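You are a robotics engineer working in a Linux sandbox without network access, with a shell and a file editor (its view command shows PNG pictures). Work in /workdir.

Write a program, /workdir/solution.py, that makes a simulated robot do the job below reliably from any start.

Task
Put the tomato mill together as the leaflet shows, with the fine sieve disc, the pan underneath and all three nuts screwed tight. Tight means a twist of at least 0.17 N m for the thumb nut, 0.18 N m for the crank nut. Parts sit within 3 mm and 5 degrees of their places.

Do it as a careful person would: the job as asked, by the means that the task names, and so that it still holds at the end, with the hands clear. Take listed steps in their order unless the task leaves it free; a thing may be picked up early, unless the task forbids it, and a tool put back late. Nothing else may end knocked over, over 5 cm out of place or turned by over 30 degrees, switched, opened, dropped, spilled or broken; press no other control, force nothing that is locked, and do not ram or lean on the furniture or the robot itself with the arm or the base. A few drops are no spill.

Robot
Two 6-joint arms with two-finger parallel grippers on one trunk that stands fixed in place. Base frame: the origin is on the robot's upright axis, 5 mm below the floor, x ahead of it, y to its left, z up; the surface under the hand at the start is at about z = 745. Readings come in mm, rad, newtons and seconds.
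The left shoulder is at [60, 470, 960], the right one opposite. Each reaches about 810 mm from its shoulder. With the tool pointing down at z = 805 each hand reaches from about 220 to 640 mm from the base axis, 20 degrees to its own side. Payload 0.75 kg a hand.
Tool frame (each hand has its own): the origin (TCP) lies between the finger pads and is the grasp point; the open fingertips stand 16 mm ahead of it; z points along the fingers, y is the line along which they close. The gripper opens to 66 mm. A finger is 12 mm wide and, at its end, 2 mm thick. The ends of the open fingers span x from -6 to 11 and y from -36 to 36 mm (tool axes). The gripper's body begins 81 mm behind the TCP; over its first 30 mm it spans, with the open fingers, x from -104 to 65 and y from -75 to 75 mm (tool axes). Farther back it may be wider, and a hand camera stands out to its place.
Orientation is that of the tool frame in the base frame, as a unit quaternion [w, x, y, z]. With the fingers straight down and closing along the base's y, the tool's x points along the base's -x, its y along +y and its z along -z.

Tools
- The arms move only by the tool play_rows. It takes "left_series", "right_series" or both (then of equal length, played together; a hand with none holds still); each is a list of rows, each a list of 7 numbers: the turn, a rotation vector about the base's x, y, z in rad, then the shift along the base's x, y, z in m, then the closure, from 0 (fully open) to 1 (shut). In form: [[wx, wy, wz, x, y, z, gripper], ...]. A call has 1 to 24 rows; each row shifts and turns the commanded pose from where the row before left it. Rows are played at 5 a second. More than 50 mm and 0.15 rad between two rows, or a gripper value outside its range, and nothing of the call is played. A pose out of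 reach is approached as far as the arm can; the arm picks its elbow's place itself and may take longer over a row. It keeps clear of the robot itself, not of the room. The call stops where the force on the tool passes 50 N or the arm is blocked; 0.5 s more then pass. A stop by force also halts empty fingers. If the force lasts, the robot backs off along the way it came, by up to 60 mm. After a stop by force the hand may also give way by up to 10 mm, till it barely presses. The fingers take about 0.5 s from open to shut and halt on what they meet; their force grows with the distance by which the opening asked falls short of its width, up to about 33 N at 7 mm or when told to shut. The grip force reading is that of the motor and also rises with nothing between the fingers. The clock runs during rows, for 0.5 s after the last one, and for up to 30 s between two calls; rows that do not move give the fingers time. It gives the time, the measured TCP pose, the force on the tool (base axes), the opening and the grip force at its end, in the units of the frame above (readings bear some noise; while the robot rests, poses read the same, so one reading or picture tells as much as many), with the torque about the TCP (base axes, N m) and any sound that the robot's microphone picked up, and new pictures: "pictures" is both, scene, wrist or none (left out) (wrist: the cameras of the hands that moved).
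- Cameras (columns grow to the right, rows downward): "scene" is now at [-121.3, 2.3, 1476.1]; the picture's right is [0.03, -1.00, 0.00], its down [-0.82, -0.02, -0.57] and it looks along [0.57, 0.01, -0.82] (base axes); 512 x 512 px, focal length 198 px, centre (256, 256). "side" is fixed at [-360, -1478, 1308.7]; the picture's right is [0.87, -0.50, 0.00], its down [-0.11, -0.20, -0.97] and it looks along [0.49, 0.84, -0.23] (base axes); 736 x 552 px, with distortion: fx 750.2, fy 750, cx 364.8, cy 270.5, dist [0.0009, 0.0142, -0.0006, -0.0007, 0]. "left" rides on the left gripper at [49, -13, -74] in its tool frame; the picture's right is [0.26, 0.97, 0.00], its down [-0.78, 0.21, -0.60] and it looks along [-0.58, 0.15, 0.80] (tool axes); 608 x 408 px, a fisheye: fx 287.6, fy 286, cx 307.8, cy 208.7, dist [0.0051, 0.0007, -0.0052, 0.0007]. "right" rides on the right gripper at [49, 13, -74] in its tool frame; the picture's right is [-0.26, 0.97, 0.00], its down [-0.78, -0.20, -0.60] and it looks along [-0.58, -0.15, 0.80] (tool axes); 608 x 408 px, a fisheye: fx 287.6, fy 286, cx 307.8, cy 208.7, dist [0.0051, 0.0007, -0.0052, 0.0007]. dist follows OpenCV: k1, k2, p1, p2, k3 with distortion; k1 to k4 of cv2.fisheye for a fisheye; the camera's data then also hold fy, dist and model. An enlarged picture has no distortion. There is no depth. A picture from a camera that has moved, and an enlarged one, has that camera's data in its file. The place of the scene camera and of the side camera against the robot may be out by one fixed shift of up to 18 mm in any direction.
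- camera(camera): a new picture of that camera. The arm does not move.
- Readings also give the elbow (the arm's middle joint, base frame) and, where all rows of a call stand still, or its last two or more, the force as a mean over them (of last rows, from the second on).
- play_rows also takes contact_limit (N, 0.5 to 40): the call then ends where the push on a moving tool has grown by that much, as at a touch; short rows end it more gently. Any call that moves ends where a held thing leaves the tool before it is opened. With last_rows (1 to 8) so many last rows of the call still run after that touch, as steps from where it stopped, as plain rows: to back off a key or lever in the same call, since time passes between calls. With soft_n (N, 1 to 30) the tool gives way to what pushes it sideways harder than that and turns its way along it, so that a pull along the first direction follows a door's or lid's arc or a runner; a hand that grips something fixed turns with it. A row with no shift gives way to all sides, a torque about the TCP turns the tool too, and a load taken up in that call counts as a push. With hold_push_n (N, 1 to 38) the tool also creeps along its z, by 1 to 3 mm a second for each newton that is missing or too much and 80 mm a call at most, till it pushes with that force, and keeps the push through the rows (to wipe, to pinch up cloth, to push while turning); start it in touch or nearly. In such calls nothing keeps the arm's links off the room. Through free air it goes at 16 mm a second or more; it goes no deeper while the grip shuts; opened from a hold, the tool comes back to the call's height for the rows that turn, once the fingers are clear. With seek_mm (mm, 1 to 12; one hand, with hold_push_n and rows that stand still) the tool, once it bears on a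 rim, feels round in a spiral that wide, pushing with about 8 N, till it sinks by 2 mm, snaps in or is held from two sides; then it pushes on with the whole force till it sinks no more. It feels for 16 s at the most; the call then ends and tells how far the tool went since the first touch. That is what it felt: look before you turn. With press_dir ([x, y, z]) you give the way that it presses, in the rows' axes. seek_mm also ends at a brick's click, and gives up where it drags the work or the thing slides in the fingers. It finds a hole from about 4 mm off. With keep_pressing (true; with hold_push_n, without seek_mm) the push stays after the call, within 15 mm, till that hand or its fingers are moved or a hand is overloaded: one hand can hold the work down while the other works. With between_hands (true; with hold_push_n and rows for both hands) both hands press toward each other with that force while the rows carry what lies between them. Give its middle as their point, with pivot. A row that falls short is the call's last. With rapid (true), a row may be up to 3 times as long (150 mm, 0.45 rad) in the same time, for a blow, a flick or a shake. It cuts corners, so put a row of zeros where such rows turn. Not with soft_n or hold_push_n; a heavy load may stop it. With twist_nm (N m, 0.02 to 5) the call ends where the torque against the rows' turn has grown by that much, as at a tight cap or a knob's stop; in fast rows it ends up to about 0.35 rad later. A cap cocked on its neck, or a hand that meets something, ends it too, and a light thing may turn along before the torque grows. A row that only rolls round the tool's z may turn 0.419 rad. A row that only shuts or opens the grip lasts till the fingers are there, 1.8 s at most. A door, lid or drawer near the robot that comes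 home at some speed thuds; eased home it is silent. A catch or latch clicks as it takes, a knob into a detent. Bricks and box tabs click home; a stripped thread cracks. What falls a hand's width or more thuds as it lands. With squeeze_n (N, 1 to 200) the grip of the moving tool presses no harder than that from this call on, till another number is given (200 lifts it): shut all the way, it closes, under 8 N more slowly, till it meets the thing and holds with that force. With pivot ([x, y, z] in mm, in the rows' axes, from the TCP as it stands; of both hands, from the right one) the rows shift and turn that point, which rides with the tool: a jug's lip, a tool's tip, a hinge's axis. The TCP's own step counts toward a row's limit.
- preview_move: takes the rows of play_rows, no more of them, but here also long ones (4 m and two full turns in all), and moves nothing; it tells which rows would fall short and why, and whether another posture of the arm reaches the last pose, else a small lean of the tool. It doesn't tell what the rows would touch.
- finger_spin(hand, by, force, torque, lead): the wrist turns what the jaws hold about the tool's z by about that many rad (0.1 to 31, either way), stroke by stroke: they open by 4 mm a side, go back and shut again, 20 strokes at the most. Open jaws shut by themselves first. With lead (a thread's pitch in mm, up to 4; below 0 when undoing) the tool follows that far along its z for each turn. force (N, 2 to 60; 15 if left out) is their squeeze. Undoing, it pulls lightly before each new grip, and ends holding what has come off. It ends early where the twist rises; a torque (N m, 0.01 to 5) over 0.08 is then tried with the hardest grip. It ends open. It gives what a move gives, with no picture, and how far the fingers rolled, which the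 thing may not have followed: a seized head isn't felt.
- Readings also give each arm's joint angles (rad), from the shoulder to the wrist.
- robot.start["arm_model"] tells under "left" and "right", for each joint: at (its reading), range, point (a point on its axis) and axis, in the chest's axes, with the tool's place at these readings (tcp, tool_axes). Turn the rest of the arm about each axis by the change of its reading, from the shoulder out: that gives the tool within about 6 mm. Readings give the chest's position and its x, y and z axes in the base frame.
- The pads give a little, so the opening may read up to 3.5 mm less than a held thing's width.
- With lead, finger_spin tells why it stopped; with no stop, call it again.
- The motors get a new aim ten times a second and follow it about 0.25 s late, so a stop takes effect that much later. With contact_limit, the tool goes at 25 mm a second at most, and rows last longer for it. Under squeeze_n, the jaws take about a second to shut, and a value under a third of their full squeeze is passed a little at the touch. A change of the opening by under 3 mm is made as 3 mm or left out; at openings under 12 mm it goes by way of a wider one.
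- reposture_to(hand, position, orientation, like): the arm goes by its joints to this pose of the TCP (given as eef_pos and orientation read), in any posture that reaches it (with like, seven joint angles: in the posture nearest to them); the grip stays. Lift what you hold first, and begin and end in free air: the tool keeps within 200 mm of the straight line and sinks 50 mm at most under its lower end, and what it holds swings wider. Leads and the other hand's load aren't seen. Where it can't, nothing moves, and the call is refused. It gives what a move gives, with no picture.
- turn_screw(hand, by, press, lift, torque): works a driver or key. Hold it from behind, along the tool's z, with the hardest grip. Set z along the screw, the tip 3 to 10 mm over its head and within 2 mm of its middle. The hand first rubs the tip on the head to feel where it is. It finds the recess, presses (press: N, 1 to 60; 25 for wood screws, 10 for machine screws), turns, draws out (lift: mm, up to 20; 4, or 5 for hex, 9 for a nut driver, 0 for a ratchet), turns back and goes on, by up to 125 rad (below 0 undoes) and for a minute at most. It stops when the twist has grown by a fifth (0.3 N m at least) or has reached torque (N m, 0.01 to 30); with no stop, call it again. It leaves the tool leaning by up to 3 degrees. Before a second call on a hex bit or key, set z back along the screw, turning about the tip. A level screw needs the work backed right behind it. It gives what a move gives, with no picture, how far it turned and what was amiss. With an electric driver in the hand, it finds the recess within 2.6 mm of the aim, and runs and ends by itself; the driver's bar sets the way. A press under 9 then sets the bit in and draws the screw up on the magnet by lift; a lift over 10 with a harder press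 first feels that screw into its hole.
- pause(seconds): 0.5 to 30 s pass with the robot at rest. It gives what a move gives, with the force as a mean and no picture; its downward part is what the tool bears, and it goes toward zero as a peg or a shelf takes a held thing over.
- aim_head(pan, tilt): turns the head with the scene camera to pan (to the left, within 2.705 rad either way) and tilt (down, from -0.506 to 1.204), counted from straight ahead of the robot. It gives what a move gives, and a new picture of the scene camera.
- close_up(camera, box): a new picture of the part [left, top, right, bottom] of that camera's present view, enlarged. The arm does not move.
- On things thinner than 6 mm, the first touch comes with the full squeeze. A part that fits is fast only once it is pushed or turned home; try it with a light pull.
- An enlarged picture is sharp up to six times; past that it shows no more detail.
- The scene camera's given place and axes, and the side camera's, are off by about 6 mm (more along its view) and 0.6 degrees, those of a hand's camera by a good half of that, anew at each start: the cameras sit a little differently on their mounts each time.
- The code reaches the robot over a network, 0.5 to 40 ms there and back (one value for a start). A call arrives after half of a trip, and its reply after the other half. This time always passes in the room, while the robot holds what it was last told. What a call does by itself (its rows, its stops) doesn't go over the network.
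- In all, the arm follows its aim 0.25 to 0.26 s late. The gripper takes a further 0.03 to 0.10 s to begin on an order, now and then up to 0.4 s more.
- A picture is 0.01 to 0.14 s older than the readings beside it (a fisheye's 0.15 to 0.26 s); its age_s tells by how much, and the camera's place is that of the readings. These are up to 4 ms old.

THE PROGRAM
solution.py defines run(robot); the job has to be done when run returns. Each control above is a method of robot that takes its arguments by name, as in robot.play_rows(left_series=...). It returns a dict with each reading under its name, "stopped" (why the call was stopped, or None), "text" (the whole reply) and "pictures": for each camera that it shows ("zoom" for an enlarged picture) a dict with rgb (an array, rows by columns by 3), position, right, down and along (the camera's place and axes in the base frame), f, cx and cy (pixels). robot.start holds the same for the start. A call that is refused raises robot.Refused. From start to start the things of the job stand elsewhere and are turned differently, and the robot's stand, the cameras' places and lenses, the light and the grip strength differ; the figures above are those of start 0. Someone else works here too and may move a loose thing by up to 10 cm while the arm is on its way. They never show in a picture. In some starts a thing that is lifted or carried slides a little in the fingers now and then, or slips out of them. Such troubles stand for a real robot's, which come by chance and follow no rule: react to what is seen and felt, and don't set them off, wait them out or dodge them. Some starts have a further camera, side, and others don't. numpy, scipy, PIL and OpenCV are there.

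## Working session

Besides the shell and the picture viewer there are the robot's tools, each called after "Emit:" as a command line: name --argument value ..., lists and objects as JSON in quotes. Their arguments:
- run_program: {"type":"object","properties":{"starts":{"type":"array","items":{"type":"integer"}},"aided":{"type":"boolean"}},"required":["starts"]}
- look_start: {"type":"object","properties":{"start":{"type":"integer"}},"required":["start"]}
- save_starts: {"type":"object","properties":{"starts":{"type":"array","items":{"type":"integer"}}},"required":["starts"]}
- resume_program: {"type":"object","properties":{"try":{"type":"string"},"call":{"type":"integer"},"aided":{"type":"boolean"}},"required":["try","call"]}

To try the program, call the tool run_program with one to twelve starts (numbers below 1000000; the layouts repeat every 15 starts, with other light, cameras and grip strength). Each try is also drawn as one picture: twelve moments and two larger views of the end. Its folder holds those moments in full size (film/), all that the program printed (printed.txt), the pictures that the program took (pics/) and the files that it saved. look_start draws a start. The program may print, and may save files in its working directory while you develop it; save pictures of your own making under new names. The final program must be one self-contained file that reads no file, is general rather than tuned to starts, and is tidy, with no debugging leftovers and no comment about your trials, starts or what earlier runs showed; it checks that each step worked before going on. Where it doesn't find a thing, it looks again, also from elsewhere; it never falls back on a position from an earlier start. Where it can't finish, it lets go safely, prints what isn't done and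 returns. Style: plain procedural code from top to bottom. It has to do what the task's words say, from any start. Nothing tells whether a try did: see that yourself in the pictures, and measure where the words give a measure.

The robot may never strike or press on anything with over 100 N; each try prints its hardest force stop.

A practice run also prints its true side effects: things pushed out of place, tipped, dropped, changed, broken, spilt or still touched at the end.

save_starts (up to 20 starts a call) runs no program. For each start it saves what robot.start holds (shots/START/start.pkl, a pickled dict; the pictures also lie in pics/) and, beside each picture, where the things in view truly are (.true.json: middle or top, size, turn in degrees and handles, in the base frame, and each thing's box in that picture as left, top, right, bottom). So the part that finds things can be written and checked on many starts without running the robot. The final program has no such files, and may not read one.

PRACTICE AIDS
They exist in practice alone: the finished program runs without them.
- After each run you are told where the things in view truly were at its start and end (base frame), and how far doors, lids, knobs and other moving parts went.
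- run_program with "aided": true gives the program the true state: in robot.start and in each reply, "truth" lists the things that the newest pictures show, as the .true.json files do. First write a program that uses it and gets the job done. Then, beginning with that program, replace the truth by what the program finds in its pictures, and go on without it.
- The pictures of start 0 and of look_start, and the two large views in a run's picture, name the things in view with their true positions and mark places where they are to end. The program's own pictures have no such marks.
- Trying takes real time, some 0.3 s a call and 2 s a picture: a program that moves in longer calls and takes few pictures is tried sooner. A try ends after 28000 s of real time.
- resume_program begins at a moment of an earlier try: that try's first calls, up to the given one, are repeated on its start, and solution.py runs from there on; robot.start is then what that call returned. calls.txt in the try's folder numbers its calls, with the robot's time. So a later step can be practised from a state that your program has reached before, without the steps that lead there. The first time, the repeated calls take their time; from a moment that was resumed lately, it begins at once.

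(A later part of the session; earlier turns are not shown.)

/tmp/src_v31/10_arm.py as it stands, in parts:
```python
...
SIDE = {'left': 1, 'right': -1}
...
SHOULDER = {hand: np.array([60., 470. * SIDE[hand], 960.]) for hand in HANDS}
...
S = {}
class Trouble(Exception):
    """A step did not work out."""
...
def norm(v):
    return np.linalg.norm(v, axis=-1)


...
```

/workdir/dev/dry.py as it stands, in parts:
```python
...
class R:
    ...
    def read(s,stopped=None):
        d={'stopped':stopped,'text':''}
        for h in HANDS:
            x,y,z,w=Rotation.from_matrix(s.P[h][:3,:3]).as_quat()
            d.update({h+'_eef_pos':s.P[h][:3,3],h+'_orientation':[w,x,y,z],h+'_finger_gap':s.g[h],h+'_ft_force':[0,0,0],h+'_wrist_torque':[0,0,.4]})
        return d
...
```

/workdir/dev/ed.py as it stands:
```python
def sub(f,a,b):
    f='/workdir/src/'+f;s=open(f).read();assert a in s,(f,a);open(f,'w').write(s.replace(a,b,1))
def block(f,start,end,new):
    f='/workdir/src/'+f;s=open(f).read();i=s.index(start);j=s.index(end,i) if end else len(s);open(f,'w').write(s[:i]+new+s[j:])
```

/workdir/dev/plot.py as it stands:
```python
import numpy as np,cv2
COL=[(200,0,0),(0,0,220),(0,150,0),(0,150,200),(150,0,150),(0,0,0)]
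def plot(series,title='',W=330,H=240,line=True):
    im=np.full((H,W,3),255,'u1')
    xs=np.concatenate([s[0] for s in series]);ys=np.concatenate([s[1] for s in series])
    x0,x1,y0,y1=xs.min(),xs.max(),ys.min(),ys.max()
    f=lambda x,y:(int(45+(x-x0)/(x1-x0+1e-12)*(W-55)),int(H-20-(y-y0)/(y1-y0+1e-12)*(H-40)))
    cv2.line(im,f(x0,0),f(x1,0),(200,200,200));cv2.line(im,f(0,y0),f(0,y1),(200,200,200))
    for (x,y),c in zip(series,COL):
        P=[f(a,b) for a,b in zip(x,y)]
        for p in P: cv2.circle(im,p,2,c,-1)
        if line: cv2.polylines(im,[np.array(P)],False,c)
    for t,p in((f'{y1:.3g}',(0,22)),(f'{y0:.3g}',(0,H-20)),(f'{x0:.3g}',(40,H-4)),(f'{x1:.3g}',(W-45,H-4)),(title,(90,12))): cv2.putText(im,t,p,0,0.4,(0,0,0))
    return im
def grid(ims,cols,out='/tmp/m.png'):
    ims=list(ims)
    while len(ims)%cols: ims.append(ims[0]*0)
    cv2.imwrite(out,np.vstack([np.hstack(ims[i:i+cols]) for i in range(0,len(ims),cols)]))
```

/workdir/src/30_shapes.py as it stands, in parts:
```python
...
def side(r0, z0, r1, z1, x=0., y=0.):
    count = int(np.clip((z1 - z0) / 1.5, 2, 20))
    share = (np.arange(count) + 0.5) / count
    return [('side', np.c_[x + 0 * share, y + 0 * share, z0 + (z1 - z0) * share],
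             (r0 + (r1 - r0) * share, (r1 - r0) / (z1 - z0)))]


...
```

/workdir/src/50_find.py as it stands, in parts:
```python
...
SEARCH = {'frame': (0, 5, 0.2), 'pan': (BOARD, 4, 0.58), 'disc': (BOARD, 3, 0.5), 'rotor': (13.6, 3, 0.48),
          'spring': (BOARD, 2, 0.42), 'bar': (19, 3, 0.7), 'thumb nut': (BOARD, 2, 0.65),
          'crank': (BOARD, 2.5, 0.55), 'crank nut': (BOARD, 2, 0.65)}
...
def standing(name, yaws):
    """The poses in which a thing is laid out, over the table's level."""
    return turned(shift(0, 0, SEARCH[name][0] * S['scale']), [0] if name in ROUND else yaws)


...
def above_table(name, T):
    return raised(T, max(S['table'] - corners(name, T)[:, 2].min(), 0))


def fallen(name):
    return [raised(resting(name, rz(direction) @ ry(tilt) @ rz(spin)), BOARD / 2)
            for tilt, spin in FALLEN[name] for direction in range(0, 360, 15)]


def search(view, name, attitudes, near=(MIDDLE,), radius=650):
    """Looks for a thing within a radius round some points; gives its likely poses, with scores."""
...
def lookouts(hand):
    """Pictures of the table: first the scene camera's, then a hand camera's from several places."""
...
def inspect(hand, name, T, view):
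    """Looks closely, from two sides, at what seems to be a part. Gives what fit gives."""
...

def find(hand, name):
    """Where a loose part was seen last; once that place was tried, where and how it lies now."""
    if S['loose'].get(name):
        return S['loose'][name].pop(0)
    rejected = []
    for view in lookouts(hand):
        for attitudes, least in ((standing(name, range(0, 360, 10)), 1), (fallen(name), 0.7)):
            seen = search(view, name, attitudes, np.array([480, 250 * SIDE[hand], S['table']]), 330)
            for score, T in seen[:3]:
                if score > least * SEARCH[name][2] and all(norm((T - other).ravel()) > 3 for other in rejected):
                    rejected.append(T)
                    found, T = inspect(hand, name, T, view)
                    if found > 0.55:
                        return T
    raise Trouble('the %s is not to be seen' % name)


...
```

```bash
cd /workdir && cat src/60_handle.py
```

```text
# ---------------------------------------------------------------- measuring things

# How far a fit may turn and shift the mill, a part that stands on the level, and one that lies in the mill.
ON_TABLE = [0.03, 0.03, 3, 5, 5, 0.1]
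STANDING = [0.1, 0.1, 5, 5, 5, 0.15]
LYING = [2, 2, 3, 3, 3, 1]
EYES = {'left': ('left',), 'right': HANDS}


def on_mill(height, y=0.):
    return S['mill'] @ shift(0, y * S['scale'], height * S['scale'])


def on_part(name, height, above=0.):
    """An upright pose at, or straight above, a point on the axis of a part that is already fitted."""
    T = S['mill'] @ S['fitted'][name]
    return shift(apply(sized(T), height * UP) + above * S['scale'] * UP) @ rz(yaw_of(T))


def the_work():
    """The mill with the parts on it, and the robot's own platform beside it."""
    return ([(SHAPES[name], S['mill'] @ T) for name, T in dict(S['fitted'], frame=np.eye(4)).items()]
            + [(PLATFORM, shift(180, 0, 783))])


def in_the_way(name):
    """What may hide a thing: the work, the parts in the hands and the one last let go."""
    loose = [(S['holding'][hand], tool(hand) @ T) for hand, T in S['held'].items()] + S['let go']
    things = the_work() + [(SHAPES[other], T) for other, T in loose]
    return [(shape, T) for shape, T in things if shape is not SHAPES[name]]


def look_at(camera, name, T, margin):
    return look(camera, middle_of(name, T), norm(corners(name, T) - middle_of(name, T)).max() + margin)


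def best_fit(views, name, guesses, spread, least=0.):
    """Fits a thing from several guesses, of which the first is preferred. Gives what fit gives."""
    window = {'frame': 2.5, 'spring': 0.8}.get(name, 1.5)
    fits = [fit(views, SHAPES[name], T, spread, in_the_way(name), window) for T in guesses]
    found, T = max(fits, key=lambda fitted: fitted[0] + (0.1 if name == 'spring' else 0.04) * (fitted is fits[0]))
    print('  see', name, [v['id'] for v in views], *['%.2f' % f for f, _ in fits], ps(T if name == 'frame' or norm((T - S['mill'])[:2, 3]) > 100 else inv(S['mill']) @ T))  # DEV
    if found < least:
        raise Trouble('the %s is not where it was expected' % name)
    return found, T


def scanned(views, name, T, reach, angle=0, levels=()):
    """The likeliest pose of a thing within so many mm and degrees of a pose, or on other levels there."""
    poses = turned(T, [0] if name in ROUND else range(-angle, angle + 1, 2))
    poses += [raised(pose, z - T[2, 3]) for pose in poses for z in levels if abs(z - T[2, 3]) > 2]
    return scan(views, SHAPES[name], poses, reach, max(reach / 16, 0.5), in_the_way(name))[1]


def see(cameras, name, T, spread, reach=0, angle=0, least=0.4):
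    """The pose of a thing that is within so many mm and degrees of where it is expected."""
    views = [look_at(camera, name, T, 8 + reach) for camera in cameras]
    return best_fit(views, name, [T, scanned(views, name, T, reach, angle)], spread, least)[1]


def see_mill(camera, reach=12, angle=6):
    S['mill'] = see([camera], 'frame', S['mill'], ON_TABLE, reach, angle)


def see_mill_from_both_sides():
    """The left camera finds the mill from its post. Where the right one sees it well too, the arms are squared."""
    see_mill('left', 20, 16)
    views = [look_at('right', 'frame', S['mill'], 8)]
    found, T = best_fit(views, 'frame', [S['mill'], scanned(views, 'frame', S['mill'], 6)], [0.01, 0.01, 0.01, 2, 2, 0.01])
    if found > 0.62:
        S['mill'], S['base']['left'] = T, T @ inv(S['mill']) @ S['base']['left']


def find_mill():
    """Finds the mill again, with the arms out of the way."""
    view = survey()
    seen = search(view, 'frame', standing('frame', range(-128, 41, 8)), [S['mill'][:3, 3]], 250)
    fits = []
    for S['mill'] in [S['mill']] + likeliest('frame', seen, 2):
        S['mill'] = scanned([view], 'frame', S['mill'], 24, 6)
        fits.append(best_fit([view], 'frame', [S['mill']], ON_TABLE))
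    S['mill'] = max(fits, key=lambda fitted: fitted[0])[1]
    see_mill('scene', 3, 0)


def see_held(hand):
    """Measures how the part sits in the fingers, between which it can slide and pivot."""
    name, T = S['holding'][hand], tool(hand) @ S['held'][hand]
    views = [look_at(camera, name, T, 14) for camera in EYES[hand]]
    pads, spread = tool(hand) @ shift(0, 0, 8), [1.5, 1.5, 1.5, 0.7, 0.7, 0.7]
    poses = [pads @ ry(angle) @ inv(pads) @ T for angle in range(-24, 25, 2)]
    slid = scan(views, SHAPES[name], poses, 10, 0.8, in_the_way(name), pads[:3, 0:3:2].T)[1]
    found, fitted = best_fit(views, name, [T, slid], spread)
    if found < 0.6:
        honed = [hone(views, name, guess, 8, 6)[1] for guess in (T, slid)]
        found, fitted = best_fit(views, name, [fitted] + honed, spread)
    print('  held', name, ps(inv(T) @ fitted), gap(hand))  # DEV
    if found < 0.48 or not holds(hand):
        raise Trouble('the %s does not sit in the fingers as it should' % name)
    S['held'][hand] = inv(tool(hand)) @ fitted


def watch():
    """Posts the left hand where its camera sees the mill's top from the side, and squares it with the mill."""
    post = S['mill'] @ tool_pose([-190, 0, 240], 5, 61)
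    if norm((post - tool('left'))[:3, 3]) > 25:
        jaws('left', 66)
        travel('left', post, OVER_ALL)
        play('left', [], rest=2)
        T = see(['left'], 'frame', S['mill'], [0.5, 0.5, 1, 3, 3, 3], 5, least=0.5)
        S['base']['left'] = S['mill'] @ inv(T) @ S['base']['left']


# ---------------------------------------------------------------- picking and placing

OVER_ALL = 250

# Where the pads grip each part, how wide it is there, the headings that the tool may have, and its greatest lean.
ANY_WAY = range(0, 360, 10)
GRIPS = {'pan': ([-112, 0, 33], 15.8, [0], 45),
         'disc': ([0, 0, 12.5], 17.1, ANY_WAY, 10),
         'rotor': ([0, 0, 71], 11.3, ANY_WAY, 60),
         'spring': ([0, 0, 25], 17.7, ANY_WAY, 55),
         'bar': ([0, 0, 5], 24.5, [90, -90], 40),
         'thumb nut': ([0, 0, 10.5], 23.6, ANY_WAY, 55),
         'crank': ([0, 0, 10], 20.2, [-10, 0, 10, 20], 45),
         'knob': ([-58.1, 0, 22], 20.7, ANY_WAY, 60),
         'crank nut': ([0, 0, 11], 24.7, ANY_WAY, 55)}


def grip_on(place, heading, lean):
    return tool_pose(np.multiply(GRIPS[place][0], S['scale']), heading, lean) @ shift(0, 0, -8)


def wall_grip(angle, radius, height, lean, roll):
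    """A pinch on a round wall that flares by about the lean."""
    return rz(angle) @ tool_pose(np.array([radius, 0, height]) * S['scale'], 180, lean, roll)


def workable(hand, T):
    return reachable(hand, T) and reachable(hand, raised(T, 50)) and abs(joints_for(hand, T)[5]) < 2.8


def hand_points(pose, opening):
    """Points all over the fingers and the gripper's body."""
    finger = np.vstack([np.linspace((tip, 1, 16), (root, y, -45), 24) for tip, root in ((-3, -22), (7.5, 25))
                        for y in (19, 38)]) + [0, opening / 2, 0]
    body = np.mgrid[-104:66:8, -75:76:10, -111:-80:30].reshape(3, -1).T
    return apply(pose, np.vstack([finger, finger * [1, -1, 1], body]))


def clear(pose, opening):
    """Whether a hand there stays off the table and the work."""
    points = hand_points(pose, opening)
    return points[:, 2].min() > S['table'] and not any(
        (apply(inv(sized(T)), points) @ planes[:, :3].T + planes[:, 3] < 3).all(1).any()
        for shape, T in the_work() for kind, planes, _ in shape if kind == 'solid')


def facing(hand, name, seat, grip):
    """The seat, turned to suit the arm if the part may be turned any way."""
    if name not in ROUND + ('rotor',):
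        return seat
    straight = seat @ rz(bearing(seat[:3, 3] - SHOULDER[hand]) - heading_of(seat @ grip))
    return next((T for T in turned(straight, range(0, -50, -5)) if workable(hand, T @ grip)), straight)


def awkwardness(hand, pose):
    """After a grip that failed, the wrist prefers another side."""
    return 25 * strain(hand, raised(pose, 30)) + abs(joints_for(hand, pose)[5] - (0, 1, -1)[S['missed'] % 3]) ** 3 / 5


def grips(hand, name, T, place, leans):
    """The ways to take a part as it lies, each as its cost and the tool's pose against the part."""
    floor = min(corners(name, T)[:, 2].min(), S['table'] + BOARD * S['scale'])
    for lean, heading in itertools.product(leans, GRIPS[place][2]):
        pose = T @ grip_on(place, heading, lean)
        if pose[2, 2] < -0.45 and abs(pose[2, 1]) < 0.6:
            short = min(hand_points(pose, GRIPS[place][1] + 16)[:, 2].min() - floor - 2, 0) / pose[2, 2]
            pose = pose @ shift(0, 0, -short)
            if short < 7.5 and workable(hand, pose):
                yield lean / 12 + short / 2 + 4 * abs(pose[2, 1]) + awkwardness(hand, pose), inv(T) @ pose


def choose_grip(hand, name, T, seat, free):
    """The grip that best suits both where the part lies and where it goes, or None."""
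    options = []
    for cost, grip in grips(hand, name, T, name, range(0, GRIPS[name][3] + 1, 5)):
        end = facing(hand, name, seat, grip) @ grip
        if workable(hand, end) and reachable(hand, raised(end, free)):
            options.append((cost + awkwardness(hand, end), grip))
    options.sort(key=lambda option: option[0])
    return next((grip for _, grip in options if clear(T @ grip, GRIPS[name][1] + 16)), None)


def holds(hand):
    return hand in S['held'] and abs(gap(hand) - S['width'][hand]) < 4


def holding_at(hand, T):
    """The tool's pose when its part is at T."""
    return T @ inv(S['held'][hand])


def approach(hand, pose, distance=70):
    """Brings the open hand to rest short of a pose."""
    goal = eased(hand, pose @ shift(0, 0, -distance))
    jaws(hand, 66)
    near = norm((goal - tool(hand))[:2, 3]) < 20 and tool(hand)[2, 3] > pose[2, 3] + 15
    travel(hand, goal, 0 if near else OVER_ALL)
    play(hand, [], rest=1)


def close_in(hand, name, T, grip):
    """Comes up to a part and measures it from two sides on the way."""
    hovers = [T @ grip @ rz(angle) for angle in (60, -60, 30, -30) if name != 'pan']
    hovers = [pose for pose in hovers if workable(hand, pose @ shift(0, 0, -70)) and clear(pose @ shift(0, 0, -50), 76)]
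    approach(hand, (hovers + [T @ grip])[0])
    spread = STANDING if T[2, 3] < S['table'] + 25 and tilt_of(T) < 3 else LYING
    views = [look_at(hand, name, T, 20)]
    levels = [S['table'] + z * S['scale'] for z in {0, BOARD, SEARCH[name][0]} if spread is STANDING]
    guesses = [scanned(views, name, T, 16, 6, others) for others in ([], levels)]
    T = best_fit(views, name, guesses + [T], spread, 0.42)[1]
    move(hand, T @ grip @ shift(0, 0, -30), speed=20, rest=1)
    views.append(look_at(hand, name, T, 12))
    sight = unit(middle_of(name, T) - views[0]['place'][:3, 3])
    poses = [shift(sight * depth) @ T for depth in range(-13, 14)]
    guesses = [scan(views, SHAPES[name], poses[k:k + 9], 0.7, 0.7, in_the_way(name))[1] for k in (9, 0, 18)]
    T = best_fit(views, name, [T] + guesses, spread[:5] + [1])[1]
    best_fit(views[1:], name, [T], spread, 0.42)
    return above_table(name, T)


def grasp(hand, name, T, grip, width):
    """Shuts the fingers on a part and notes how they hold it."""
    T = close_in(hand, name, T, grip)
    goal = T @ grip
    jaws(hand, width + 16)
    move(hand, goal, speed=8)
    if bears_down(hand):
        goal = raised(goal, np.clip((tool(hand) - goal)[2, 3] + 1, 0, 3))
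    settle(hand, goal, 1, 1.5, 1.2)
    blocked = norm((tool(hand) - goal)[:3, 3]) > 4
    print('  at grip', name, round(180 - tilt_of(grip)), joints(hand).round(2), between(T @ grip, tool(hand))[3:].round(1))  # DEV
    if not blocked:
        jaws(hand, 0, 12)
    if blocked or abs(jaws(hand, 0) - width * S['scale'] + 1) > 3:
        S['missed'] += 1
        raise Trouble('the fingers did not get round the %s' % name)
    S['let go'] = []
    S['held'][hand], S['holding'][hand], S['width'][hand], S['taken from'][hand] = inv(tool(hand)) @ T, name, gap(hand), T


def pick_up(hand, name, T, grip, width):
    grasp(hand, name, T, grip, width)
    move(hand, raised(tool(hand), 50), speed=7)


def lay_out(hand, name, T, seat, free):
    """Lays a part that cannot be fitted from where it lies on the open table, turned so that it can."""
    place = 'knob' if name == 'crank' and tilt_of(T) > 45 else name
    width = GRIPS[place][1]
    options = sorted(grips(hand, name, T, place, range(0, 181, 5)), key=lambda option: option[0])
    for tilt, direction in itertools.product((0, 90) if name in ROUND else (0,), range(-20, 340, 20)):
        rest = shift(300, 240 * SIDE[hand], S['table']) @ resting(name, rz(direction) @ ry(tilt))
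        if choose_grip(hand, name, rest, seat, free) is None:
            continue
        for _, grip in options:
            goal = rest @ rz(90 - bearing(grip[:3, 1])) if name in ROUND else rest
            if workable(hand, goal @ grip) and clear(goal @ grip, width + 12) and clear(T @ grip, width + 16):
                print('  lay out', name, tilt, direction, round(180 - tilt_of(grip)))  # DEV
                pick_up(hand, name, T, grip, width)
                return put_down(hand, goal)
    raise Trouble('the %s cannot be taken as it lies' % name)


def take(hand, name, seat, free=0):
    """Picks a part up by a grip that suits its seat, unless the hand has it already."""
    if hand not in S['held']:
        T = find(hand, name)
        grip = choose_grip(hand, name, T, seat, free)
        if grip is None:
            lay_out(hand, name, T, seat, free)
            raise Trouble('the %s had to be laid out anew' % name)
        pick_up(hand, name, T, grip, GRIPS[name][1])


def lower(hand, seat):
    """Lowers the held part straight onto its seat, with a light push; where it catches, rubs it round a little.
    Gives its height over the seat."""
    weights = 1 / np.r_[np.radians([0.8, 0.8, 0.3]), 0.4, 0.4, 1]
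    lowest, stalls, rubs = np.inf, 0, 0
    while True:
        error = between(tool(hand) @ S['held'][hand], seat)
        height, J = -error[5], jacobian(hand, S['held'][hand][:3, 3])
        trace(np.degrees(error[:3]).round(1), error[3:].round(1), S['now'][hand + '_ft_force'], stalls)  # DEV
        stalls += 1
        if height < lowest - (1.8 if rubs else 0.9):
            if rubs and lowest > 4:
                see_held(hand)
                seat = shift(*np.clip(-error[3:5], -2, 2), 0) @ seat
            lowest, stalls, rubs = height, 0, 0
        if norm(error[3:5]) > 7 or rubs > 3 or stalls > 12:
            print('  caught', round(height, 1), error[3:5].round(1), stalls)  # DEV
            return max(height, norm(error[3:5]))
        if height < -3 or (height < 1.2 and stalls > 1) or (height < 2.8 and rubs):
            print('  lowered', round(height, 1), error[3:5].round(1), stalls)  # DEV
            return height
        if stalls > 2 and bears_down(hand):
            rubs += 1
            if rubs == 1: print('  rub at', round(height, 1))  # DEV
            aim, arm = joints(hand) + S['lag'][hand], {'crank': 25, 'bar': 120}.get(S['holding'][hand], np.inf)
            offsets = circle(0.6 + 1.1 * rubs, 0, count=12)
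            steps = np.c_[0 * offsets[:, :2], offsets[np.arange(13) * 3 % 12, 1] / arm, offsets]
            play(hand, [aim + correction(J, step, weights) for step in steps] + [aim])
        else:
            sink = -1.4 * inv(J)[:, 5] * ([0, 1, 1, 0, 0, 0] if stalls else 1) * (not stalls or not bears_down(hand))
            nudge(hand, sink + 0.7 * correction(J, error * [1, 1, 1, 1, 1, 0], weights))


def insert(hand, seat, height, within):
    """Lowers the held part from a height onto its seat. Where it catches, lifts it, looks again and aims a little aside."""
    for aside in np.r_[np.zeros((2, 3)), circle(1.4, 0, count=4)[:4]]:
        move(hand, holding_at(hand, raised(seat(), height)), speed=6, rest=1)
        see_held(hand)
        height = lower(hand, shift(aside) @ seat())
        if height < within:
            return
        height += 7
    raise Trouble('the %s catches on its way down' % S['holding'][hand])


def let_go(hand, opening=0):
    relax(hand)
    if hand in S['held']:
        S['let go'] = [(S['holding'][hand], tool(hand) @ S['held'].pop(hand))]
    jaws(hand, gap(hand) + 12)
    if opening:
        jaws(hand, opening)


def put_down(hand, T):
    travel(hand, holding_at(hand, raised(T, 45)), OVER_ALL)
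    if S['holding'][hand] not in ('rotor', 'spring'):
        move(hand, holding_at(hand, raised(T, 10)), speed=8)
    lower(hand, T)
    let_go(hand)
    S['loose'].setdefault(S['holding'][hand], []).insert(0, T)


def park(hand):
    """Draws a hand out of the work and parks it, with the part that it holds."""
    if norm((tool(hand) - parked(hand))[:3, 3]) > 30:
        if not holds(hand):
            let_go(hand)
            move(hand, tool(hand) @ shift(0, 0, -40), speed=15)
        travel(hand, parked(hand), OVER_ALL + 50 * holds(hand))


def clear_away():
    """Puts back what the hands hold and parks them."""
    for hand in HANDS[::-1]:
        if holds(hand):
            put_down(hand, S['taken from'][hand])
        park(hand)


# ---------------------------------------------------------------- moving the mill

def see_gripped_mill(hand, grip):
    """Finds the mill, which can pivot between the fingers that hold it. The camera sees it only from the right ear."""
    pivot = shift(*tool(hand)[:2, 3], S['table']) @ rz(yaw_of(tool(hand) @ inv(grip)))
    guesses = [T @ shift(*-grip[:2, 3], 0) for T in turned(pivot, range(-24, 25, 2))]
    S['mill'] = guesses[len(guesses) // 2]
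    if grip[1, 3] < 0:
        views = [look_at(hand, 'frame', S['mill'], 40)]
        guess = scan(views, SHAPES['frame'], guesses, 12, 2, in_the_way('frame'))[1]
        S['mill'] = best_fit(views, 'frame', [guess], ON_TABLE, 0.25)[1]


def slide_mill(hand, grip, width, stops):
    """Takes hold of the mill and slides it over the table, through the given poses."""
    def holding(T):
        return eased(hand, T @ grip, (T @ grip)[:3, 1])

    start = holding(S['mill'])
    jaws(hand, 66)
    travel(hand, eased(hand, start @ shift(0, 0, -50)), OVER_ALL)
    play(hand, [], rest=1)
    see_mill(hand)
    start = holding(S['mill'])
    jaws(hand, width + 26)
    move(hand, start, speed=10)
    settle(hand, start, 1.5, 2, 2)
    if abs(jaws(hand, 0) - width) > 4:
        raise Trouble('the fingers did not get hold of the mill')
    for stop in stops:
        aim = stop
        for _ in range(2 if stop is stops[-1] else 1):
            move(hand, *[holding(stepped(S['mill'], between(S['mill'], aim) * k)) for k in np.linspace(0.2, 1, 5)],
                 speed=7, rest=3, touching=True)
            see_gripped_mill(hand, grip)
            miss = between(S['mill'], stop)
            if norm(miss[3:]) < 8 and abs(miss[2]) < 0.09:
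                break
            aim = stepped(aim, 0.7 * miss)
    park(hand)
    find_mill()


def fetch_mill():
    """Brings the mill to where an upright tool reaches all of it, its open front toward the left arm."""
    work = shift(285, -38, S['table']) @ rz(-92)
    for _ in range(5):
        mill, miss = S['mill'], between(S['mill'], work)
        if norm(miss[3:]) < (28 if S['fitted'] else 15) and abs(miss[2]) < (0.3 if S['fitted'] else 0.15):
            return
        clear_away()
        unturned = abs(yaw_of(mill)) < 45
        if unturned and mill[0, 3] > 330:
            slide_mill('left', wall_grip(165, 73.9, 146.6, 22, -90), 5.5,
                       [mill @ shift((290 - mill[0, 3]) / mill[0, 0], 0, 0)])
        else:
            sideways = [shift(miss[3:] + [10, -10, 0]) @ mill] if unturned and norm(miss[3:]) > 30 else []
            ears = np.array([[0, -85, 147], [0, 85, 147]])[:1 if unturned else 2] * S['scale']
            ear = ears[norm(apply(work, ears) - apply(mill, ears)).argmax()]
            slide_mill('right', tool_pose(ear, 90), 24 * S['scale'], sideways + [work])
    raise Trouble('the mill could not be brought within reach')
```

```bash
cd /workdir && cat src/70_steps.py src/80_run.py; cat dev/build.sh dev/full.py dev/log.py dev/res.sh dev/ed.py
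```

```text
# ---------------------------------------------------------------- the steps

SAG = ry(-3.5)


def check_seat(cameras, name, seat, within=3.):
    """Looks whether the part that was let go sits in its place; if not, it counts as loose where it is.
    The crank sags until its nut is on."""
    T = seat() @ rz(yaw_of(inv(seat()) @ S['let go'][0][1]))
    expected = T @ SAG if name == 'crank' else T
    T = see(cameras, name, expected, LYING, 12 if name == 'pan' else 4, 4)
    miss = between(T, seat())
    print('  FITTED', name, ps(inv(S['mill']) @ T), miss[3:].round(1))  # DEV
    if norm(miss[3:]) > within or tilt_of(inv(expected) @ T) > 4 or (name == 'pan' and abs(miss[2]) > 0.05):
        S['loose'][name] = [T]
        raise Trouble('the %s does not sit in its place' % name)
    S['fitted'][name], S['let go'] = inv(S['mill']) @ T, []


def bring(hand, T):
    """Carries the held part to a pose over the mill, and looks at both."""
    travel(hand, eased(hand, holding_at(hand, T)), 215 + (tool(hand) - tool(hand) @ S['held'][hand])[2, 3])
    play(hand, [], rest=1)
    if hand == 'right':
        see_mill_from_both_sides()
    see_held(hand)
    if hand == 'left':
        see_mill(hand, angle=0)


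def fit_pan(hand='left'):
    """The pan would pivot in a grip on its handle. So it is carried by its wall, and then slid in by the handle."""
    def seat():
        return on_mill(9.6)

    def nose_up(x, angle=9.5):
        return S['mill'] @ shift(x - 48, 0, 0) @ ry(-angle) @ shift(48, 0, 0)

    T = find(hand, 'pan')
    x, y, _ = (inv(S['mill']) @ T)[:3, 3]
    if not (-170 < x < 30 and abs(y) < 25 and abs(yaw_of(inv(S['mill']) @ T)) < 15):
        pick_up(hand, 'pan', T, wall_grip(155, 51.3, 36, 7, 90), 2.5)
        T = S['mill'] @ shift(-145, 0, 0)
        travel(hand, holding_at(hand, raised(T, 14)), 130, 25)
        lower(hand, T)
        let_go(hand)
        move(hand, tool(hand) @ shift(0, 0, -50), speed=15)
    grip = grip_on('pan', 0, 45 if 'bar' in S['fitted'] else 15)
    approach(hand, T @ grip)
    S['let go'] = [('pan', T)]
    see_mill(hand, 6, 2)
    grasp(hand, 'pan', T, grip, GRIPS['pan'][1])
    S['width'][hand] = np.inf
    if (inv(S['mill']) @ T)[0, 3] < -100:
        move(hand, holding_at(hand, nose_up(-135)), speed=4)
        settle(hand, holding_at(hand, nose_up(-135)), 2, 1.5, 2)
        view = look_at(hand, 'pan', nose_up(-135), 10)
        score, tipped = scan([view], SHAPES['pan'], [nose_up(-135, angle) for angle in range(15)], 5, 1)
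        print('  tipped', view['id'], round(score, 2), ps(inv(S['mill']) @ tipped), gap(hand))  # DEV
        truth('catch pan')  # DEV
        if tilt_of(tipped) < 5.5:
            S['loose']['pan'] = [nose_up(-135, 0)]
            raise Trouble("the pan's nose did not come up")
        move(hand, holding_at(hand, nose_up(-75)), speed=8)
        move(hand, *[holding_at(hand, seat() @ shift(x, 0, 2)) for x in (-40, -8)], speed=6)
    S['loose']['pan'] = [seat()]
    move(hand, holding_at(hand, raised(seat(), 2)), speed=3)
    settle(hand, holding_at(hand, raised(seat(), 1)), height=2, point=S['held'][hand][:3, 3])
    let_go(hand, 60)
    move(hand, tool(hand) @ shift(40, 0, -50), speed=12, rest=1)
    truth('pan', 'frame')  # DEV
    see_mill(hand)
    check_seat([hand], 'pan', seat, 1.8)


def fit_part(name, hand, seat, free):
    """Lowers a part onto its seat, from a height at which it is free of all that guides it."""
    def turned_seat(height=0):
        return raised(facing(hand, name, seat(), inv(S['held'][hand])), height)

    if hand == 'right':
        watch()
    take(hand, name, seat(), free)
    bring(hand, turned_seat(free + (18 if hand == 'right' else 65)))
    if name == 'crank':
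        rotor = see(HANDS, 'rotor', S['mill'] @ S['fitted']['rotor'], [0.5, 0.5, 5, 1, 1, 0.3], 1, 20)
        S['fitted']['rotor'] = inv(S['mill']) @ rotor
    S['loose'][name] = [turned_seat()]
    insert(hand, turned_seat, free, 4)
    let_go(hand, 50)
    move(hand, raised(tool(hand), 45), speed=12, rest=1)
    if hand == 'left':
        park(hand)
        see_mill('scene')
        watch()
        hover(on_mill(120))
    else:
        see_mill_from_both_sides()
    check_seat(HANDS, name, seat, 4 if name in ('spring', 'crank') else 3)


def over(T, hand='right'):
    """The upright tool round a nut or hub, rolled as it is now."""
    return tool_pose(T[:3, 3] + 19 * UP, heading_of(tool(hand)))


def hover(T, hand='right'):
    jaws(hand, 50)
    pose = tool_pose(T[:3, 3] + 55 * UP, bearing(T[:3, 3] - SHOULDER[hand]))
    travel(hand, eased(hand, pose), 0 if norm((pose - tool(hand))[:2, 3]) < 20 else OVER_ALL)
    play(hand, [], rest=1)
    see_mill_from_both_sides()


def turn_crank(hand='right'):
    """Turns the crank by its hub till the knob is almost at the front, where the left hand can take it."""
    watch()
    for _ in range(4):
        hover(on_part('crank', 0))
        views = [look(camera, on_part('crank', 15)[:3, 3], 70) for camera in HANDS]
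        poses = [T @ SAG for T in turned(on_part('crank', 0), range(0, 360, 2))]
        T = best_fit(views, 'crank', [scan(views, SHAPES['crank'], poses, 2, 1)[1], poses[0]], LYING, 0.45)[1]
        S['fitted']['crank'] = inv(S['mill']) @ T
        angle = wrap(yaw_of(S['fitted']['crank']) + 14)
        if abs(angle) < 6:
            return
        move(hand, over(raised(T, 38)), speed=10)
        roll(hand, -np.radians(angle) / 2)
        jaws(hand, 36)
        move(hand, over(raised(T, 3)), speed=8)
        settle(hand, over(raised(T, 3)))
        jaws(hand, 0, 20)
        S['fitted']['crank'] = S['fitted']['crank'] @ rz(-angle)
        roll(hand, joints(hand)[5] + np.radians(angle), 0.15, twist_nm=0.25)
        let_go(hand)
    raise Trouble('the crank does not turn to the front')


def hold_back(name, hand='left'):
    """Keeps the work from turning along with a nut: holds the crank's knob, or presses on the mill's rim."""
    grip = S['mill'] @ tool_pose(np.array([-63, 0, 177 if name == 'crank nut' else 168]) * S['scale'], 0, 78, 180)
    move(hand, raised(grip @ shift(0, 0, -120), 35), straight=False)
    move(hand, grip @ shift(0, 0, -50), grip, speed=12)
    settle(hand, grip, 1.5, 2, 2)
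    if name != 'crank nut':
        move(hand, raised(grip, -35), speed=4, touching=True)
        print('  pressed', ps(inv(S['mill']) @ tool(hand)), S['now']['left_ft_force'])  # DEV
    elif abs(jaws(hand, 0, 15) - 20 * S['scale']) > 4:
        raise Trouble("the fingers did not get round the crank's knob")


def start_nut(name, tip, hand='right'):
    """Sets a nut on the tip of its thread and gives its pose there."""
    take(hand, name, tip())
    grip = inv(S['held'][hand])
    bring(hand, raised(facing(hand, name, tip(), grip), 35))
    top = facing(hand, name, see(HANDS, 'tip', tip(), [0.01, 0.01, 0.01, 2, 2, 1], 2), grip)
    insert(hand, lambda: raised(top, -4.8), 14, 2.8)
    T = tool(hand) @ S['held'][hand]
    let_go(hand, 42)
    return shift(T[:3, 3])


def nut_on(name, tip):
    """The pose of the nut on a thread, or None if the thread is bare."""
    hover(tip())
    views = [look_at(camera, name, raised(tip(), -8), 15) for camera in HANDS]
    T = scan(views, SHAPES[name], [raised(tip(), -depth) for depth in range(3, 14)], 3, 0.75, in_the_way(name))[1]
    found, T = fit(views, SHAPES[name], T, [0.1, 0.1, 0.1, 3, 3, 1], in_the_way(name))
    print('  nut on', round(found, 2), ps(inv(S['mill']) @ T))  # DEV
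    return T if found > 0.55 else None


def grip_nut(name, T, hand='right'):
    """Rolls the open hand back round a nut and grips it lightly. Sightings from opposite sides give its middle."""
    let_go(hand, 42)
    middles = []
    for angle in (np.pi - 2.75, -2.75):
        roll(hand, angle)
        views = [look_at(camera, name, T, 12) for camera in (hand, 'left')]
        T = best_fit(views, name, [scanned(views[:1], name, T, 10), T], [0.1, 0.1, 0.1, 3, 3, 1], 0.5)[1]
        middles.append(T[:3, 3])
    T = shift(np.mean(middles, 0))
    settle(hand, over(T), 0.5, 1.5, point=(0, 0, 10), tries=5)
    jaws(hand, 0, 14)
    return T


def tighten(hand='right'):
    """Twists with the hardest grip, till the wrist reads ample torque or the fingers have slid round the nut.
    Gives the torque that was kept up."""
    jaws(hand, 0)
    start, torques = joints(hand)[5], [0, 0]
    while joints(hand)[5] < start + 0.5 and min(torques[-2:]) < 0.3 and torques[-1] < 0.37 and len(torques) < 45:
        play(hand, [joints(hand) + S['lag'][hand] + [0, 0, 0, 0, 0, 0.012 if torques[-1] > 0.15 else 0.02]])
        torques.append(S['now'][hand + '_wrist_torque'][2])
    print('  TIGHTEN', torques[2:], round(joints(hand)[5] - start, 3), gap(hand))  # DEV
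    print('TIGHT', sorted(torques)[-3:], round(joints(hand)[5] - start, 2))  # DEV
    return max(sorted(torques)[-2], torques[-1] - 0.07)


def fit_nut(name, tip, seat, hand='right'):
    """Starts a nut on its thread, screws it down stroke by stroke and tightens it."""
    watch()
    T = nut_on(name, tip) if S['attempt'] and hand not in S['held'] else None
    if T is None:
        T = start_nut(name, tip)
    move(hand, over(T), speed=8)
    save_state('set%d' % S['done'])  # DEV
    hold_back(name)
    resisted, left, wanted = False, np.inf, 0.28
    for _ in range(20):
        T = grip_nut(name, T)
        before, left = left, (T - seat())[2, 3]
        resisted = resisted or left > before - 0.3
        print('  left', round(left, 1), gap(hand), gap('left'))  # DEV
        if resisted and left < 1.5:
            torque = tighten()
            if torque >= wanted:
                break
            if torque > 0.17:
                wanted = max(wanted - 0.03, 0.22)
                continue
        firm = resisted and left >= 1.5
        if resisted:
            jaws(hand, 0, 200 if firm else 14)
        nudge(hand, -inv(jacobian(hand, (0, 0, 0)))[:, 5] * [0, 1, 1, 0, 0, 0])
        resisted = not roll(hand, 2.8, 0.3 if left > 2.2 else 0.12, twist_nm=0.16 if firm else 0.08)
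        T = raised(T, 0 if resisted else -0.9)
    else:
        raise Trouble('the %s does not come tight' % name)
    let_go(hand, 50)
    move(hand, eased(hand, raised(tool(hand), 40)), speed=12)
    let_go('left', 66)
    move('left', raised(tool('left'), 10), raised(tool('left') @ shift(0, 0, -90), 10), speed=15, rest=1)
    see_mill_from_both_sides()
    S['let go'] = [(name, seat())]
    check_seat(HANDS, name, seat)


def crank_seat():
    """On the rotor's square, in the quarter turn that suits the right arm."""
    seat = on_part('rotor', 79)
    return seat @ rz(90 * round(wrap(45 - yaw_of(seat)) / 90))


STEPS = (
    ('mill within reach', fetch_mill),
    ('pan', fit_pan),
    ('fine sieve disc', lambda: fit_part('disc', 'left', lambda: on_mill(75.3), 14)),
    ('rotor', lambda: fit_part('rotor', 'right', lambda: on_part('disc', 3.6), 26)),
    ('spring', lambda: fit_part('spring', 'right', lambda: on_part('rotor', 75, -41), 78)),
    ('cross bar', lambda: fit_part('bar', 'right', lambda: on_mill(145.7), 42)),
    ('first thumb nut', lambda: fit_nut('thumb nut', lambda: on_mill(164.4, -STUD), lambda: on_mill(153.2, -STUD))),
    ('second thumb nut', lambda: fit_nut('thumb nut', lambda: on_mill(164.4, STUD), lambda: on_mill(153.2, STUD))),
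    ('crank', lambda: fit_part('crank', 'right', crank_seat, 31)),
    ('knob to the front', turn_crank),
    ('crank nut', lambda: fit_nut('crank nut', lambda: on_part('crank', 6, 15.5), lambda: on_part('crank', 6, 5.5))),
)


def persist(step):
    """Tries a step several times, drawing back and looking afresh after each failure."""
    for S['attempt'] in range(10):
        try:
            if S['attempt']:
                if S['attempt'] % 2 == 0:
                    clear_away()
                park('right')
                park('left')
                find_mill()
            fetch_mill()
            return step()
        except Trouble as trouble:
            print('Trying again, as %s.' % trouble)
            save_state('trouble%d_%d' % (S['done'], S['attempt']))  # DEV
            if S['attempt'] >= globals().get('PATIENCE', 9): break  # DEV
    raise Trouble('a step failed again and again')


def run(robot):
    S.update(scale=1.02, missed=0, stops=0, done=0, loose={}, fitted={}, held={}, holding={}, width={})
    S.update({'taken from': {}, 'let go': []})
    try:
        if 'BLOB' in globals(): load_state(robot)  # DEV
        else:  # DEV
            take_stock(calibrate(robot))
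        for _, step in STEPS[S['done']:globals().get('LAST')]:
            save_state(str(S['done']))  # DEV
            persist(step)
            S['done'] += 1
    except Trouble as trouble:
        print('Giving up, as %s. Not done: %s.' % (trouble, ', '.join(name for name, _ in STEPS[S['done']:])))
    for _ in range(3):
        try:
            return clear_away()
        except Trouble as trouble:
            print('While clearing away, %s.' % trouble)
#!/bin/sh
# usage: dev/build.sh mainfile  (mainfile defines main(robot))
cd /workdir
(cat src/[1-8]*.py; echo "np.set_printoptions(precision=3,suppress=True,linewidth=200)"; cat dev/devtools.py "$@" dev/log.py) > solution.py
python3 -m py_compile solution.py
main=run
PATIENCE=3
import pickle as _pk, time as _tm
class _Log:
    def __init__(s, robot):
        s._r=robot; s.start=robot.start; s.Refused=robot.Refused; s.log=[('start',{},s._strip(robot.start))]; s.n=0
    def _strip(s,r):
        d={k:v for k,v in r.items() if k!='pictures'}
        d['pictures']={c:{k:v for k,v in p.items() if k!='rgb'} for c,p in (r.get('pictures') or {}).items()}
        return d
    def __getattr__(s,name):
        f=getattr(s._r,name)
        def g(**kw):
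            s.n+=1
            try:
                r=f(**kw)
            except s.Refused as e:
                s.log.append((name,kw,{'refused':str(e)})); raise
            s.log.append((name,kw,s._strip(r)))
            return r
        return g
    def save(s):
        _pk.dump(s.log,open('log.pkl','wb'))
def run(robot):
    R=_Log(robot)
    t=_tm.time()
    try:
        main(R)
    finally:
        R.save(); save_views(); save_state("end"); print('real',round(_tm.time()-t),'cpu',round(_tm.process_time()))
#!/bin/sh
# usage: dev/res.sh RUN STATE MAINFILE : build a program that resumes from a saved state
cd /workdir
python3 - "$1" "$2" <<'P' > /tmp/blob.py
import sys,base64,pickle,glob
r,s=sys.argv[1].split('_');f='/workdir/runs/%03d_start%s/state_%s.pkl'%(int(r),s,sys.argv[2]);b=open(f,'rb').read()
print('BLOB=%r'%base64.b64encode(b).decode());print(f,'call',pickle.loads(b)['call'],file=sys.stderr)
P
dev/build.sh /tmp/blob.py "$3"
def sub(f,a,b):
    f='/workdir/src/'+f;s=open(f).read();assert a in s,(f,a);open(f,'w').write(s.replace(a,b,1))
def block(f,start,end,new):
    f='/workdir/src/'+f;s=open(f).read();i=s.index(start);j=s.index(end,i) if end else len(s);open(f,'w').write(s[:i]+new+s[j:])
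```

```bash
cd /workdir && cat dev/dry.py dev/off.py dev/stock.py; ls runs | tail -30
```

```text
# dry run: perfect robot, perfect vision; catches code errors and reach problems
import io,contextlib
exec(open('/workdir/dev/off.py').read())
def save_state(*a):pass
trace=truth=save_state
W=[0];EXT={}
class R:
    class Refused(Exception):pass
    def __init__(s): s.P={h:parked(h) for h in HANDS};s.g=dict.fromkeys(HANDS,66.);s.start=s.read();s.n=0
    def read(s,stopped=None):
        d={'stopped':stopped,'text':''}
        for h in HANDS:
            x,y,z,w=Rotation.from_matrix(s.P[h][:3,:3]).as_quat()
            d.update({h+'_eef_pos':s.P[h][:3,3],h+'_orientation':[w,x,y,z],h+'_finger_gap':s.g[h],h+'_ft_force':[0,0,0],h+'_wrist_torque':[0,0,.4]})
        return d
    def play_rows(s,**k):
        s.n+=1
        for h in HANDS:
            for r in k.get(h+'_series',[]):
                assert len(k[h+'_series'])<=24
                if 'twist_nm' in k and k['twist_nm']<.2 and sys._getframe(4).f_locals.get('left',9)<1.2: return s.read('torque')
                s.P[h]=stepped(s.P[h],np.array(r[:6])*[1,1,1,1e3,1e3,1e3]);q=inverse(h,s.P[h])
                if q[2]<.35 or abs(q[5])>3 or q[4]<.25 or q[4]>2.2 or abs(q[3])>2.4: EXT[(S['done'],h)]=q.round(2)
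                if r[6]<1: s.g[h]=66*(1-r[6])
                elif 'squeeze_n' in k:
                    f=sys._getframe(4);n=f.f_code.co_name
                    s.g[h]=f.f_locals['width'] if n in('grasp','slide_mill') else 21
        return s.read()
def look(c,p,r): return {"id":0,"place":shift(0,0,2000)}
def find_mill(): pass
def scan(v,sh,poses,*a): return 1,poses[len(poses)//2]
def fit(v,sh,T,*a,**k): return .9,(raised(T,-1.5) if sh is SHAPES['pan'] and norm((T-S['mill'])[:2,3])<5 else T)
PATIENCE=0
_cg=choose_grip;G=[]
def choose_grip(hand,name,T,seat,free):
    g=_cg(hand,name,T,seat,free);G.append('%s %d %.2f'%(name[:2]+name[-1],round(180-tilt_of(g)),joints_for(hand,T@g)[2]));return g

_lower=lower
def lower(h,T): _lower(h,T);move(h,holding_at(h,T));return 0
for st in map(int,sys.argv[1:] or range(15)):
    def calibrate(robot):
        S.update(robot=robot,now=robot.start,closure=dict.fromkeys(HANDS,0.),base=dict.fromkeys(CAMERAS,np.eye(4)),offsets=dict.fromkeys(HANDS,np.zeros(6)),lag={h:np.zeros(6) for h in HANDS})
    def take_stock(v):
        for t in truths(st):
            if t['name'] in NAMES: S['loose'].setdefault(NAMES[t['name']],[]).append(true_T(t))
        S['mill']=S['loose']['frame'][0];S['table']=S['mill'][2,3]
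    slack=lambda q:np.zeros((2,6))
    EXT.clear();r=R();b=io.StringIO()
    with contextlib.redirect_stdout(b): run(r)
    print(st,' | '.join(G));G.clear()
    if EXT or 'Try' in b.getvalue(): print(st,r.n,[l for l in b.getvalue().split('\n') if l[:3] in('Try','Whi')],EXT)
import glob,pickle,sys,json
sys.path.insert(0,'/workdir/dev')
for _f in sorted(glob.glob('/workdir/src/[1-8]*.py')): exec(compile(open(_f).read(),_f,'exec'))
from plot import plot,grid
np.set_printoptions(precision=2,suppress=True,linewidth=170)
def rundir(run): return run if '/' in run else glob.glob('/workdir/runs/%03d_start%s'%(int(run.split('_')[0]),run.split('_')[1]))[0]
def views(run,state='end',load=True,keep=True):
    run=rundir(run)
    S.update(pickle.load(open(run+'/state_%s.pkl'%state,'rb')))
    V=pickle.load(open(run+'/views.pkl','rb'))
    files=sorted(glob.glob(run+'/pics/*_zoom.png'),key=lambda f:int(f.split('/')[-1].split('_')[0]))
    own=sorted(glob.glob(run+'/v_*.jpg'))
    if own: files=own
    for v,f in zip(V,files):
        v['file']=f
        if not keep or v['call']<52: v['place']=camera_place(v['camera'],v['given'])
        if load: v['rgb']=cv2.imread(f)[...,::-1].copy()
    if len(files)!=len(V): print('files',len(files),'views',len(V))
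    return V
def ps(T):
    return '[%.1f %.1f %.1f yaw %.1f tilt %.1f (%.1f %.1f)]'%(*T[:3,3],yaw_of(T),tilt_of(T),*np.degrees(T[:2,2]))
def tile(v,im=None,size=400,text=''):
    im=(v['rgb'] if im is None else im)[...,::-1]
    if v['camera']!='scene': im=im[::-1,::-1]
    im=cv2.resize(np.ascontiguousarray(im),(size,size),interpolation=cv2.INTER_AREA if size<im.shape[0] else cv2.INTER_CUBIC)
    cv2.putText(im,'%s %s %s %s'%(v.get('id',''),v['camera'][0],v.get('tag',''),text),(3,14),0,0.45,(255,255,0),1)
    return im
def draw(v,items,size=500,text='',others=()):
    k=size/len(v['rgb']);im=cv2.resize(v['rgb'],(size,size),interpolation=cv2.INTER_AREA if k<1 else cv2.INTER_CUBIC)
    for n,(shape,T) in enumerate(items):
        if isinstance(shape,str): shape=SHAPES[shape]
        P,D=outline(v,shape,T,others)
        for p in (project(v,apply(sized(T),P))+0.5)*k-0.5:
            if abs(p).max()<5000: cv2.circle(im,tuple(np.round(p*16).astype(int)),12,[(0,255,0),(0,255,255),(255,0,255)][n%3],-1,cv2.LINE_AA,4)
    return tile(v,im,size,text)
NAMES={'mill frame':'frame','catch pan':'pan','fine sieve disc':'disc','paddle rotor':'rotor','coil spring':'spring','cross bar':'bar','crank':'crank','thumb nut':'thumb nut','crank nut':'crank nut'}
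def true_T(t,s=1):
    n=NAMES[t['name']]
    return shift(*t['centre'][:2],t['foot_top_z'][0])@rz(t['yaw']+90)@shift({'pan':37.5,'crank':29}.get(n,0)*s,0,0)
def truths(start):
    seen={}
    for f in glob.glob(f'/workdir/shots/{start%15}/pics/*.true.json'):
        for t in json.load(open(f))['things']: seen[(t['name'],tuple(t['centre']))]=t
    return list(seen.values())
def stitched(tiles):
    return dict(tiles[0], rgb=np.vstack([np.hstack([t['rgb'] for t in row]) for row in (tiles[:3], tiles[3:6])]))
def log(run): return pickle.load(open(rundir(run)+'/log.pkl','rb'))
# usage: stock.py RUN... : offline test of the search on the survey picture
exec(open('/workdir/dev/off.py').read())
import time,os
_print=print
def print(*a,**k):
    if not str(a[0]).startswith('  '): _print(*a,**k)
names=os.environ.get('N','frame,pan,disc,bar,rotor,spring,thumb nut,crank,crank nut').split(',')
for r in sys.argv[1:]:
    V=views(r,'0' if os.path.exists(rundir(r)+'/state_0.pkl') else 'end',load=False)
    st=int(r.split('_')[1])
    tiles=[v for v in V if v['camera']=='scene'][:6]
    for v in tiles: v['rgb']=cv2.imread(v['file'])[...,::-1].copy()
    w=stitched(tiles)
    S.setdefault('scale',1.02);w.setdefault('hands',[])
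    for name in names:
        TT=[true_T(t) for t in truths(st) if NAMES.get(t['name'])==name]
        t0=time.time()
        seen=search(w,name,standing(name,range(-32,33,8) if name=='frame' else range(-16,17,8)))
        good=[(s,T) for s,T in seen if min(norm((T-X)[:2,3]) for X in TT)<12];bad=[(s,T) for s,T in seen if min(norm((T-X)[:2,3]) for X in TT)>=12]
        def d(s,T):
            looks_amiss(w,name,T);return '%.2f %s'%(s,S['looks'])
        print(r,name,'%.1fs'%(time.time()-t0),'|',*[d(*g) for g in good],'| false',*[d(*b)+str(b[1][:2,3].astype(int)) for b in bad[:1]])
025_start0
025_start2
025_start4
025_start7
026_start10
026_start12
026_start13
026_start8
026_start9
027_start12
028_start10
028_start11
028_start12
028_start13
028_start14
028_start5
028_start6
028_start8
029_start6
030_start5
031_start0
031_start1
031_start11
031_start12
031_start13
031_start2
031_start3
031_start4
031_start6
031_start7
```

```bash
cd /workdir && cat dev/devtools.py && cat > /tmp/e.py <<'E'
exec(open('/workdir/dev/ed.py').read())
block('50_find.py','def find(hand','def take_stock','''def look_for(hand, name):
    """Searches for a part, upright or fallen: first round the places where it has been, then on the whole side."""
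    whole_side, inspected = [np.array([480, 250 * SIDE[hand], S['table']])], []
    for view in lookouts(hand):
        for near, radius in ((S['tried'].get(name, whole_side), 110), (whole_side, 330)):
            for attitudes, least in ((standing(name, range(0, 360, 10)), 1), (fallen(name), 0.7)):
                for score, T in search(view, name, attitudes, near, radius)[:3]:
                    new = all(norm((T - other).ravel()) > 3 for other in inspected)
                    if new and score > least * SEARCH[name][2] and norm(T[:3, 3] - SHOULDER[hand]) < 780:
                        inspected.append(T)
                        found, T = inspect(hand, name, T, view)
                        if found > 0.55:
                            return above_table(name, T)
    raise Trouble('the %s is not to be seen' % name)


def find(hand, name):
    """Where a loose part was seen last; once that place was tried, where and how it lies now."""
    T = S['loose'][name].pop(0) if S['loose'].get(name) else look_for(hand, name)
    S['tried'].setdefault(name, []).append(T[:3, 3])
    return T


''')
sub('80_run.py',"loose={}, fitted={}","loose={}, tried={}, fitted={}")
E
python3 /tmp/e.py && timeout 550 python3 dev/dry.py 0 3 6 7 2>&1 | tail -20
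```

```text
import pickle as _pk
_VIEWS=[]
_snap=snap
def snap(camera,box):
    v=_snap(camera,box)
    v['id']=len(_VIEWS)
    _VIEWS.append({k:(a.copy() if hasattr(a,'copy') else a) for k,a in v.items() if k!='rgb'}|{'call':S['robot'].n,'tag':S.get('tag',''),'fits':[]})
    cv2.imwrite('v_%03d.jpg'%v['id'],v['rgb'][...,::-1],[cv2.IMWRITE_JPEG_QUALITY,97,cv2.IMWRITE_JPEG_SAMPLING_FACTOR,cv2.IMWRITE_JPEG_SAMPLING_FACTOR_444])
    return v
_fit=fit
def fit(views,shape,T,*a,**k):
    f,N=_fit(views,shape,T,*a,**k)
    name=([n for n in SHAPES if SHAPES[n] is shape]+['?'])[0]
    for v in views:
        if v['rgb'].shape[1]<1000: _VIEWS[v['id']]['fits'].append((name,T,N,f))
    return f,N
def save_state(name):
    _pk.dump({k:v for k,v in S.items() if k not in('robot','lens','now')}|{'now':{k:v for k,v in S['now'].items() if k!='pictures'},'lens':{c:{a:(b if a!='rgb' else b.shape) for a,b in p.items()} for c,p in S['lens'].items()},'call':S['robot'].n},open('state_%s.pkl'%name,'wb'))
def save_views():
    _pk.dump(_VIEWS,open('views.pkl','wb'))
def load_state(robot,blob=None):
    import base64
    S.update(_pk.loads(base64.b64decode(blob or BLOB)));S['robot']=robot;robot.n=S['call']
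    if S.pop('tried',None) is not None: S['done']+=1
    for p in S['lens'].values(): p['rgb']=np.zeros(p['rgb'],'u1')
    if 'left_eef_pos' in robot.start: S['now']=robot.start
def ps(T):
    return '[%.1f %.1f %.1f yaw %.1f tilt %.1f %.1f]'%(*T[:3,3],yaw_of(T),*np.degrees(T[:2,2]))
def truth(*names):
    for t in S['robot'].camera(camera='scene').get('truth',[]):
        if any(n in t['name'] for n in names): print('   TRUE',t['name'],t['centre'],t.get('yaw',0)+90,t.get('tilt'),t['foot_top_z'])
def trace(*a):
    print(S['robot'].n,*a,file=open('trace.txt','a'))
_print=print
def print(*a,**k):
    if 'file' in k: return _print(*a,**k)
    _print(S['robot'].n if 'robot' in S else '',*a,file=open('trace.txt','a'),**k)
    _print(S['robot'].n if 'robot' in S else '',*a,file=open('out.txt','a'),**k)
    if not (a and str(a[0]).startswith('  ')): _print(*a,**k)
0 dic 0 1.47 | ror 20 1.05 | spg 5 1.00 | bar 0 1.35 | tht 0 1.34 | tht 0 1.61 | crk 5 1.01
0 670 ['Trying again, as the crank does not turn to the front.'] {}
3 dic 0 1.54 | ror 10 1.04 | spg 0 1.01 | bar 0 1.56 | tht 0 1.60 | tht 0 1.80 | crk 0 1.07
3 668 ['Trying again, as the crank does not turn to the front.'] {}
6 dic 0 1.54 | ror 30 1.00 | spg 25 0.95 | bar 0 1.08 | tht 0 1.29 | tht 0 1.45 | crk 20 0.91
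6 673 ['Trying again, as the crank does not turn to the front.'] {}
7 dic 0 1.98 | ror 50 0.88 | spg 40 0.90 | bar 40 0.87 | tht 10 1.01 | tht 0 1.00 | crk 40 0.97
7 679 ['Trying again, as the crank does not turn to the front.'] {}
```

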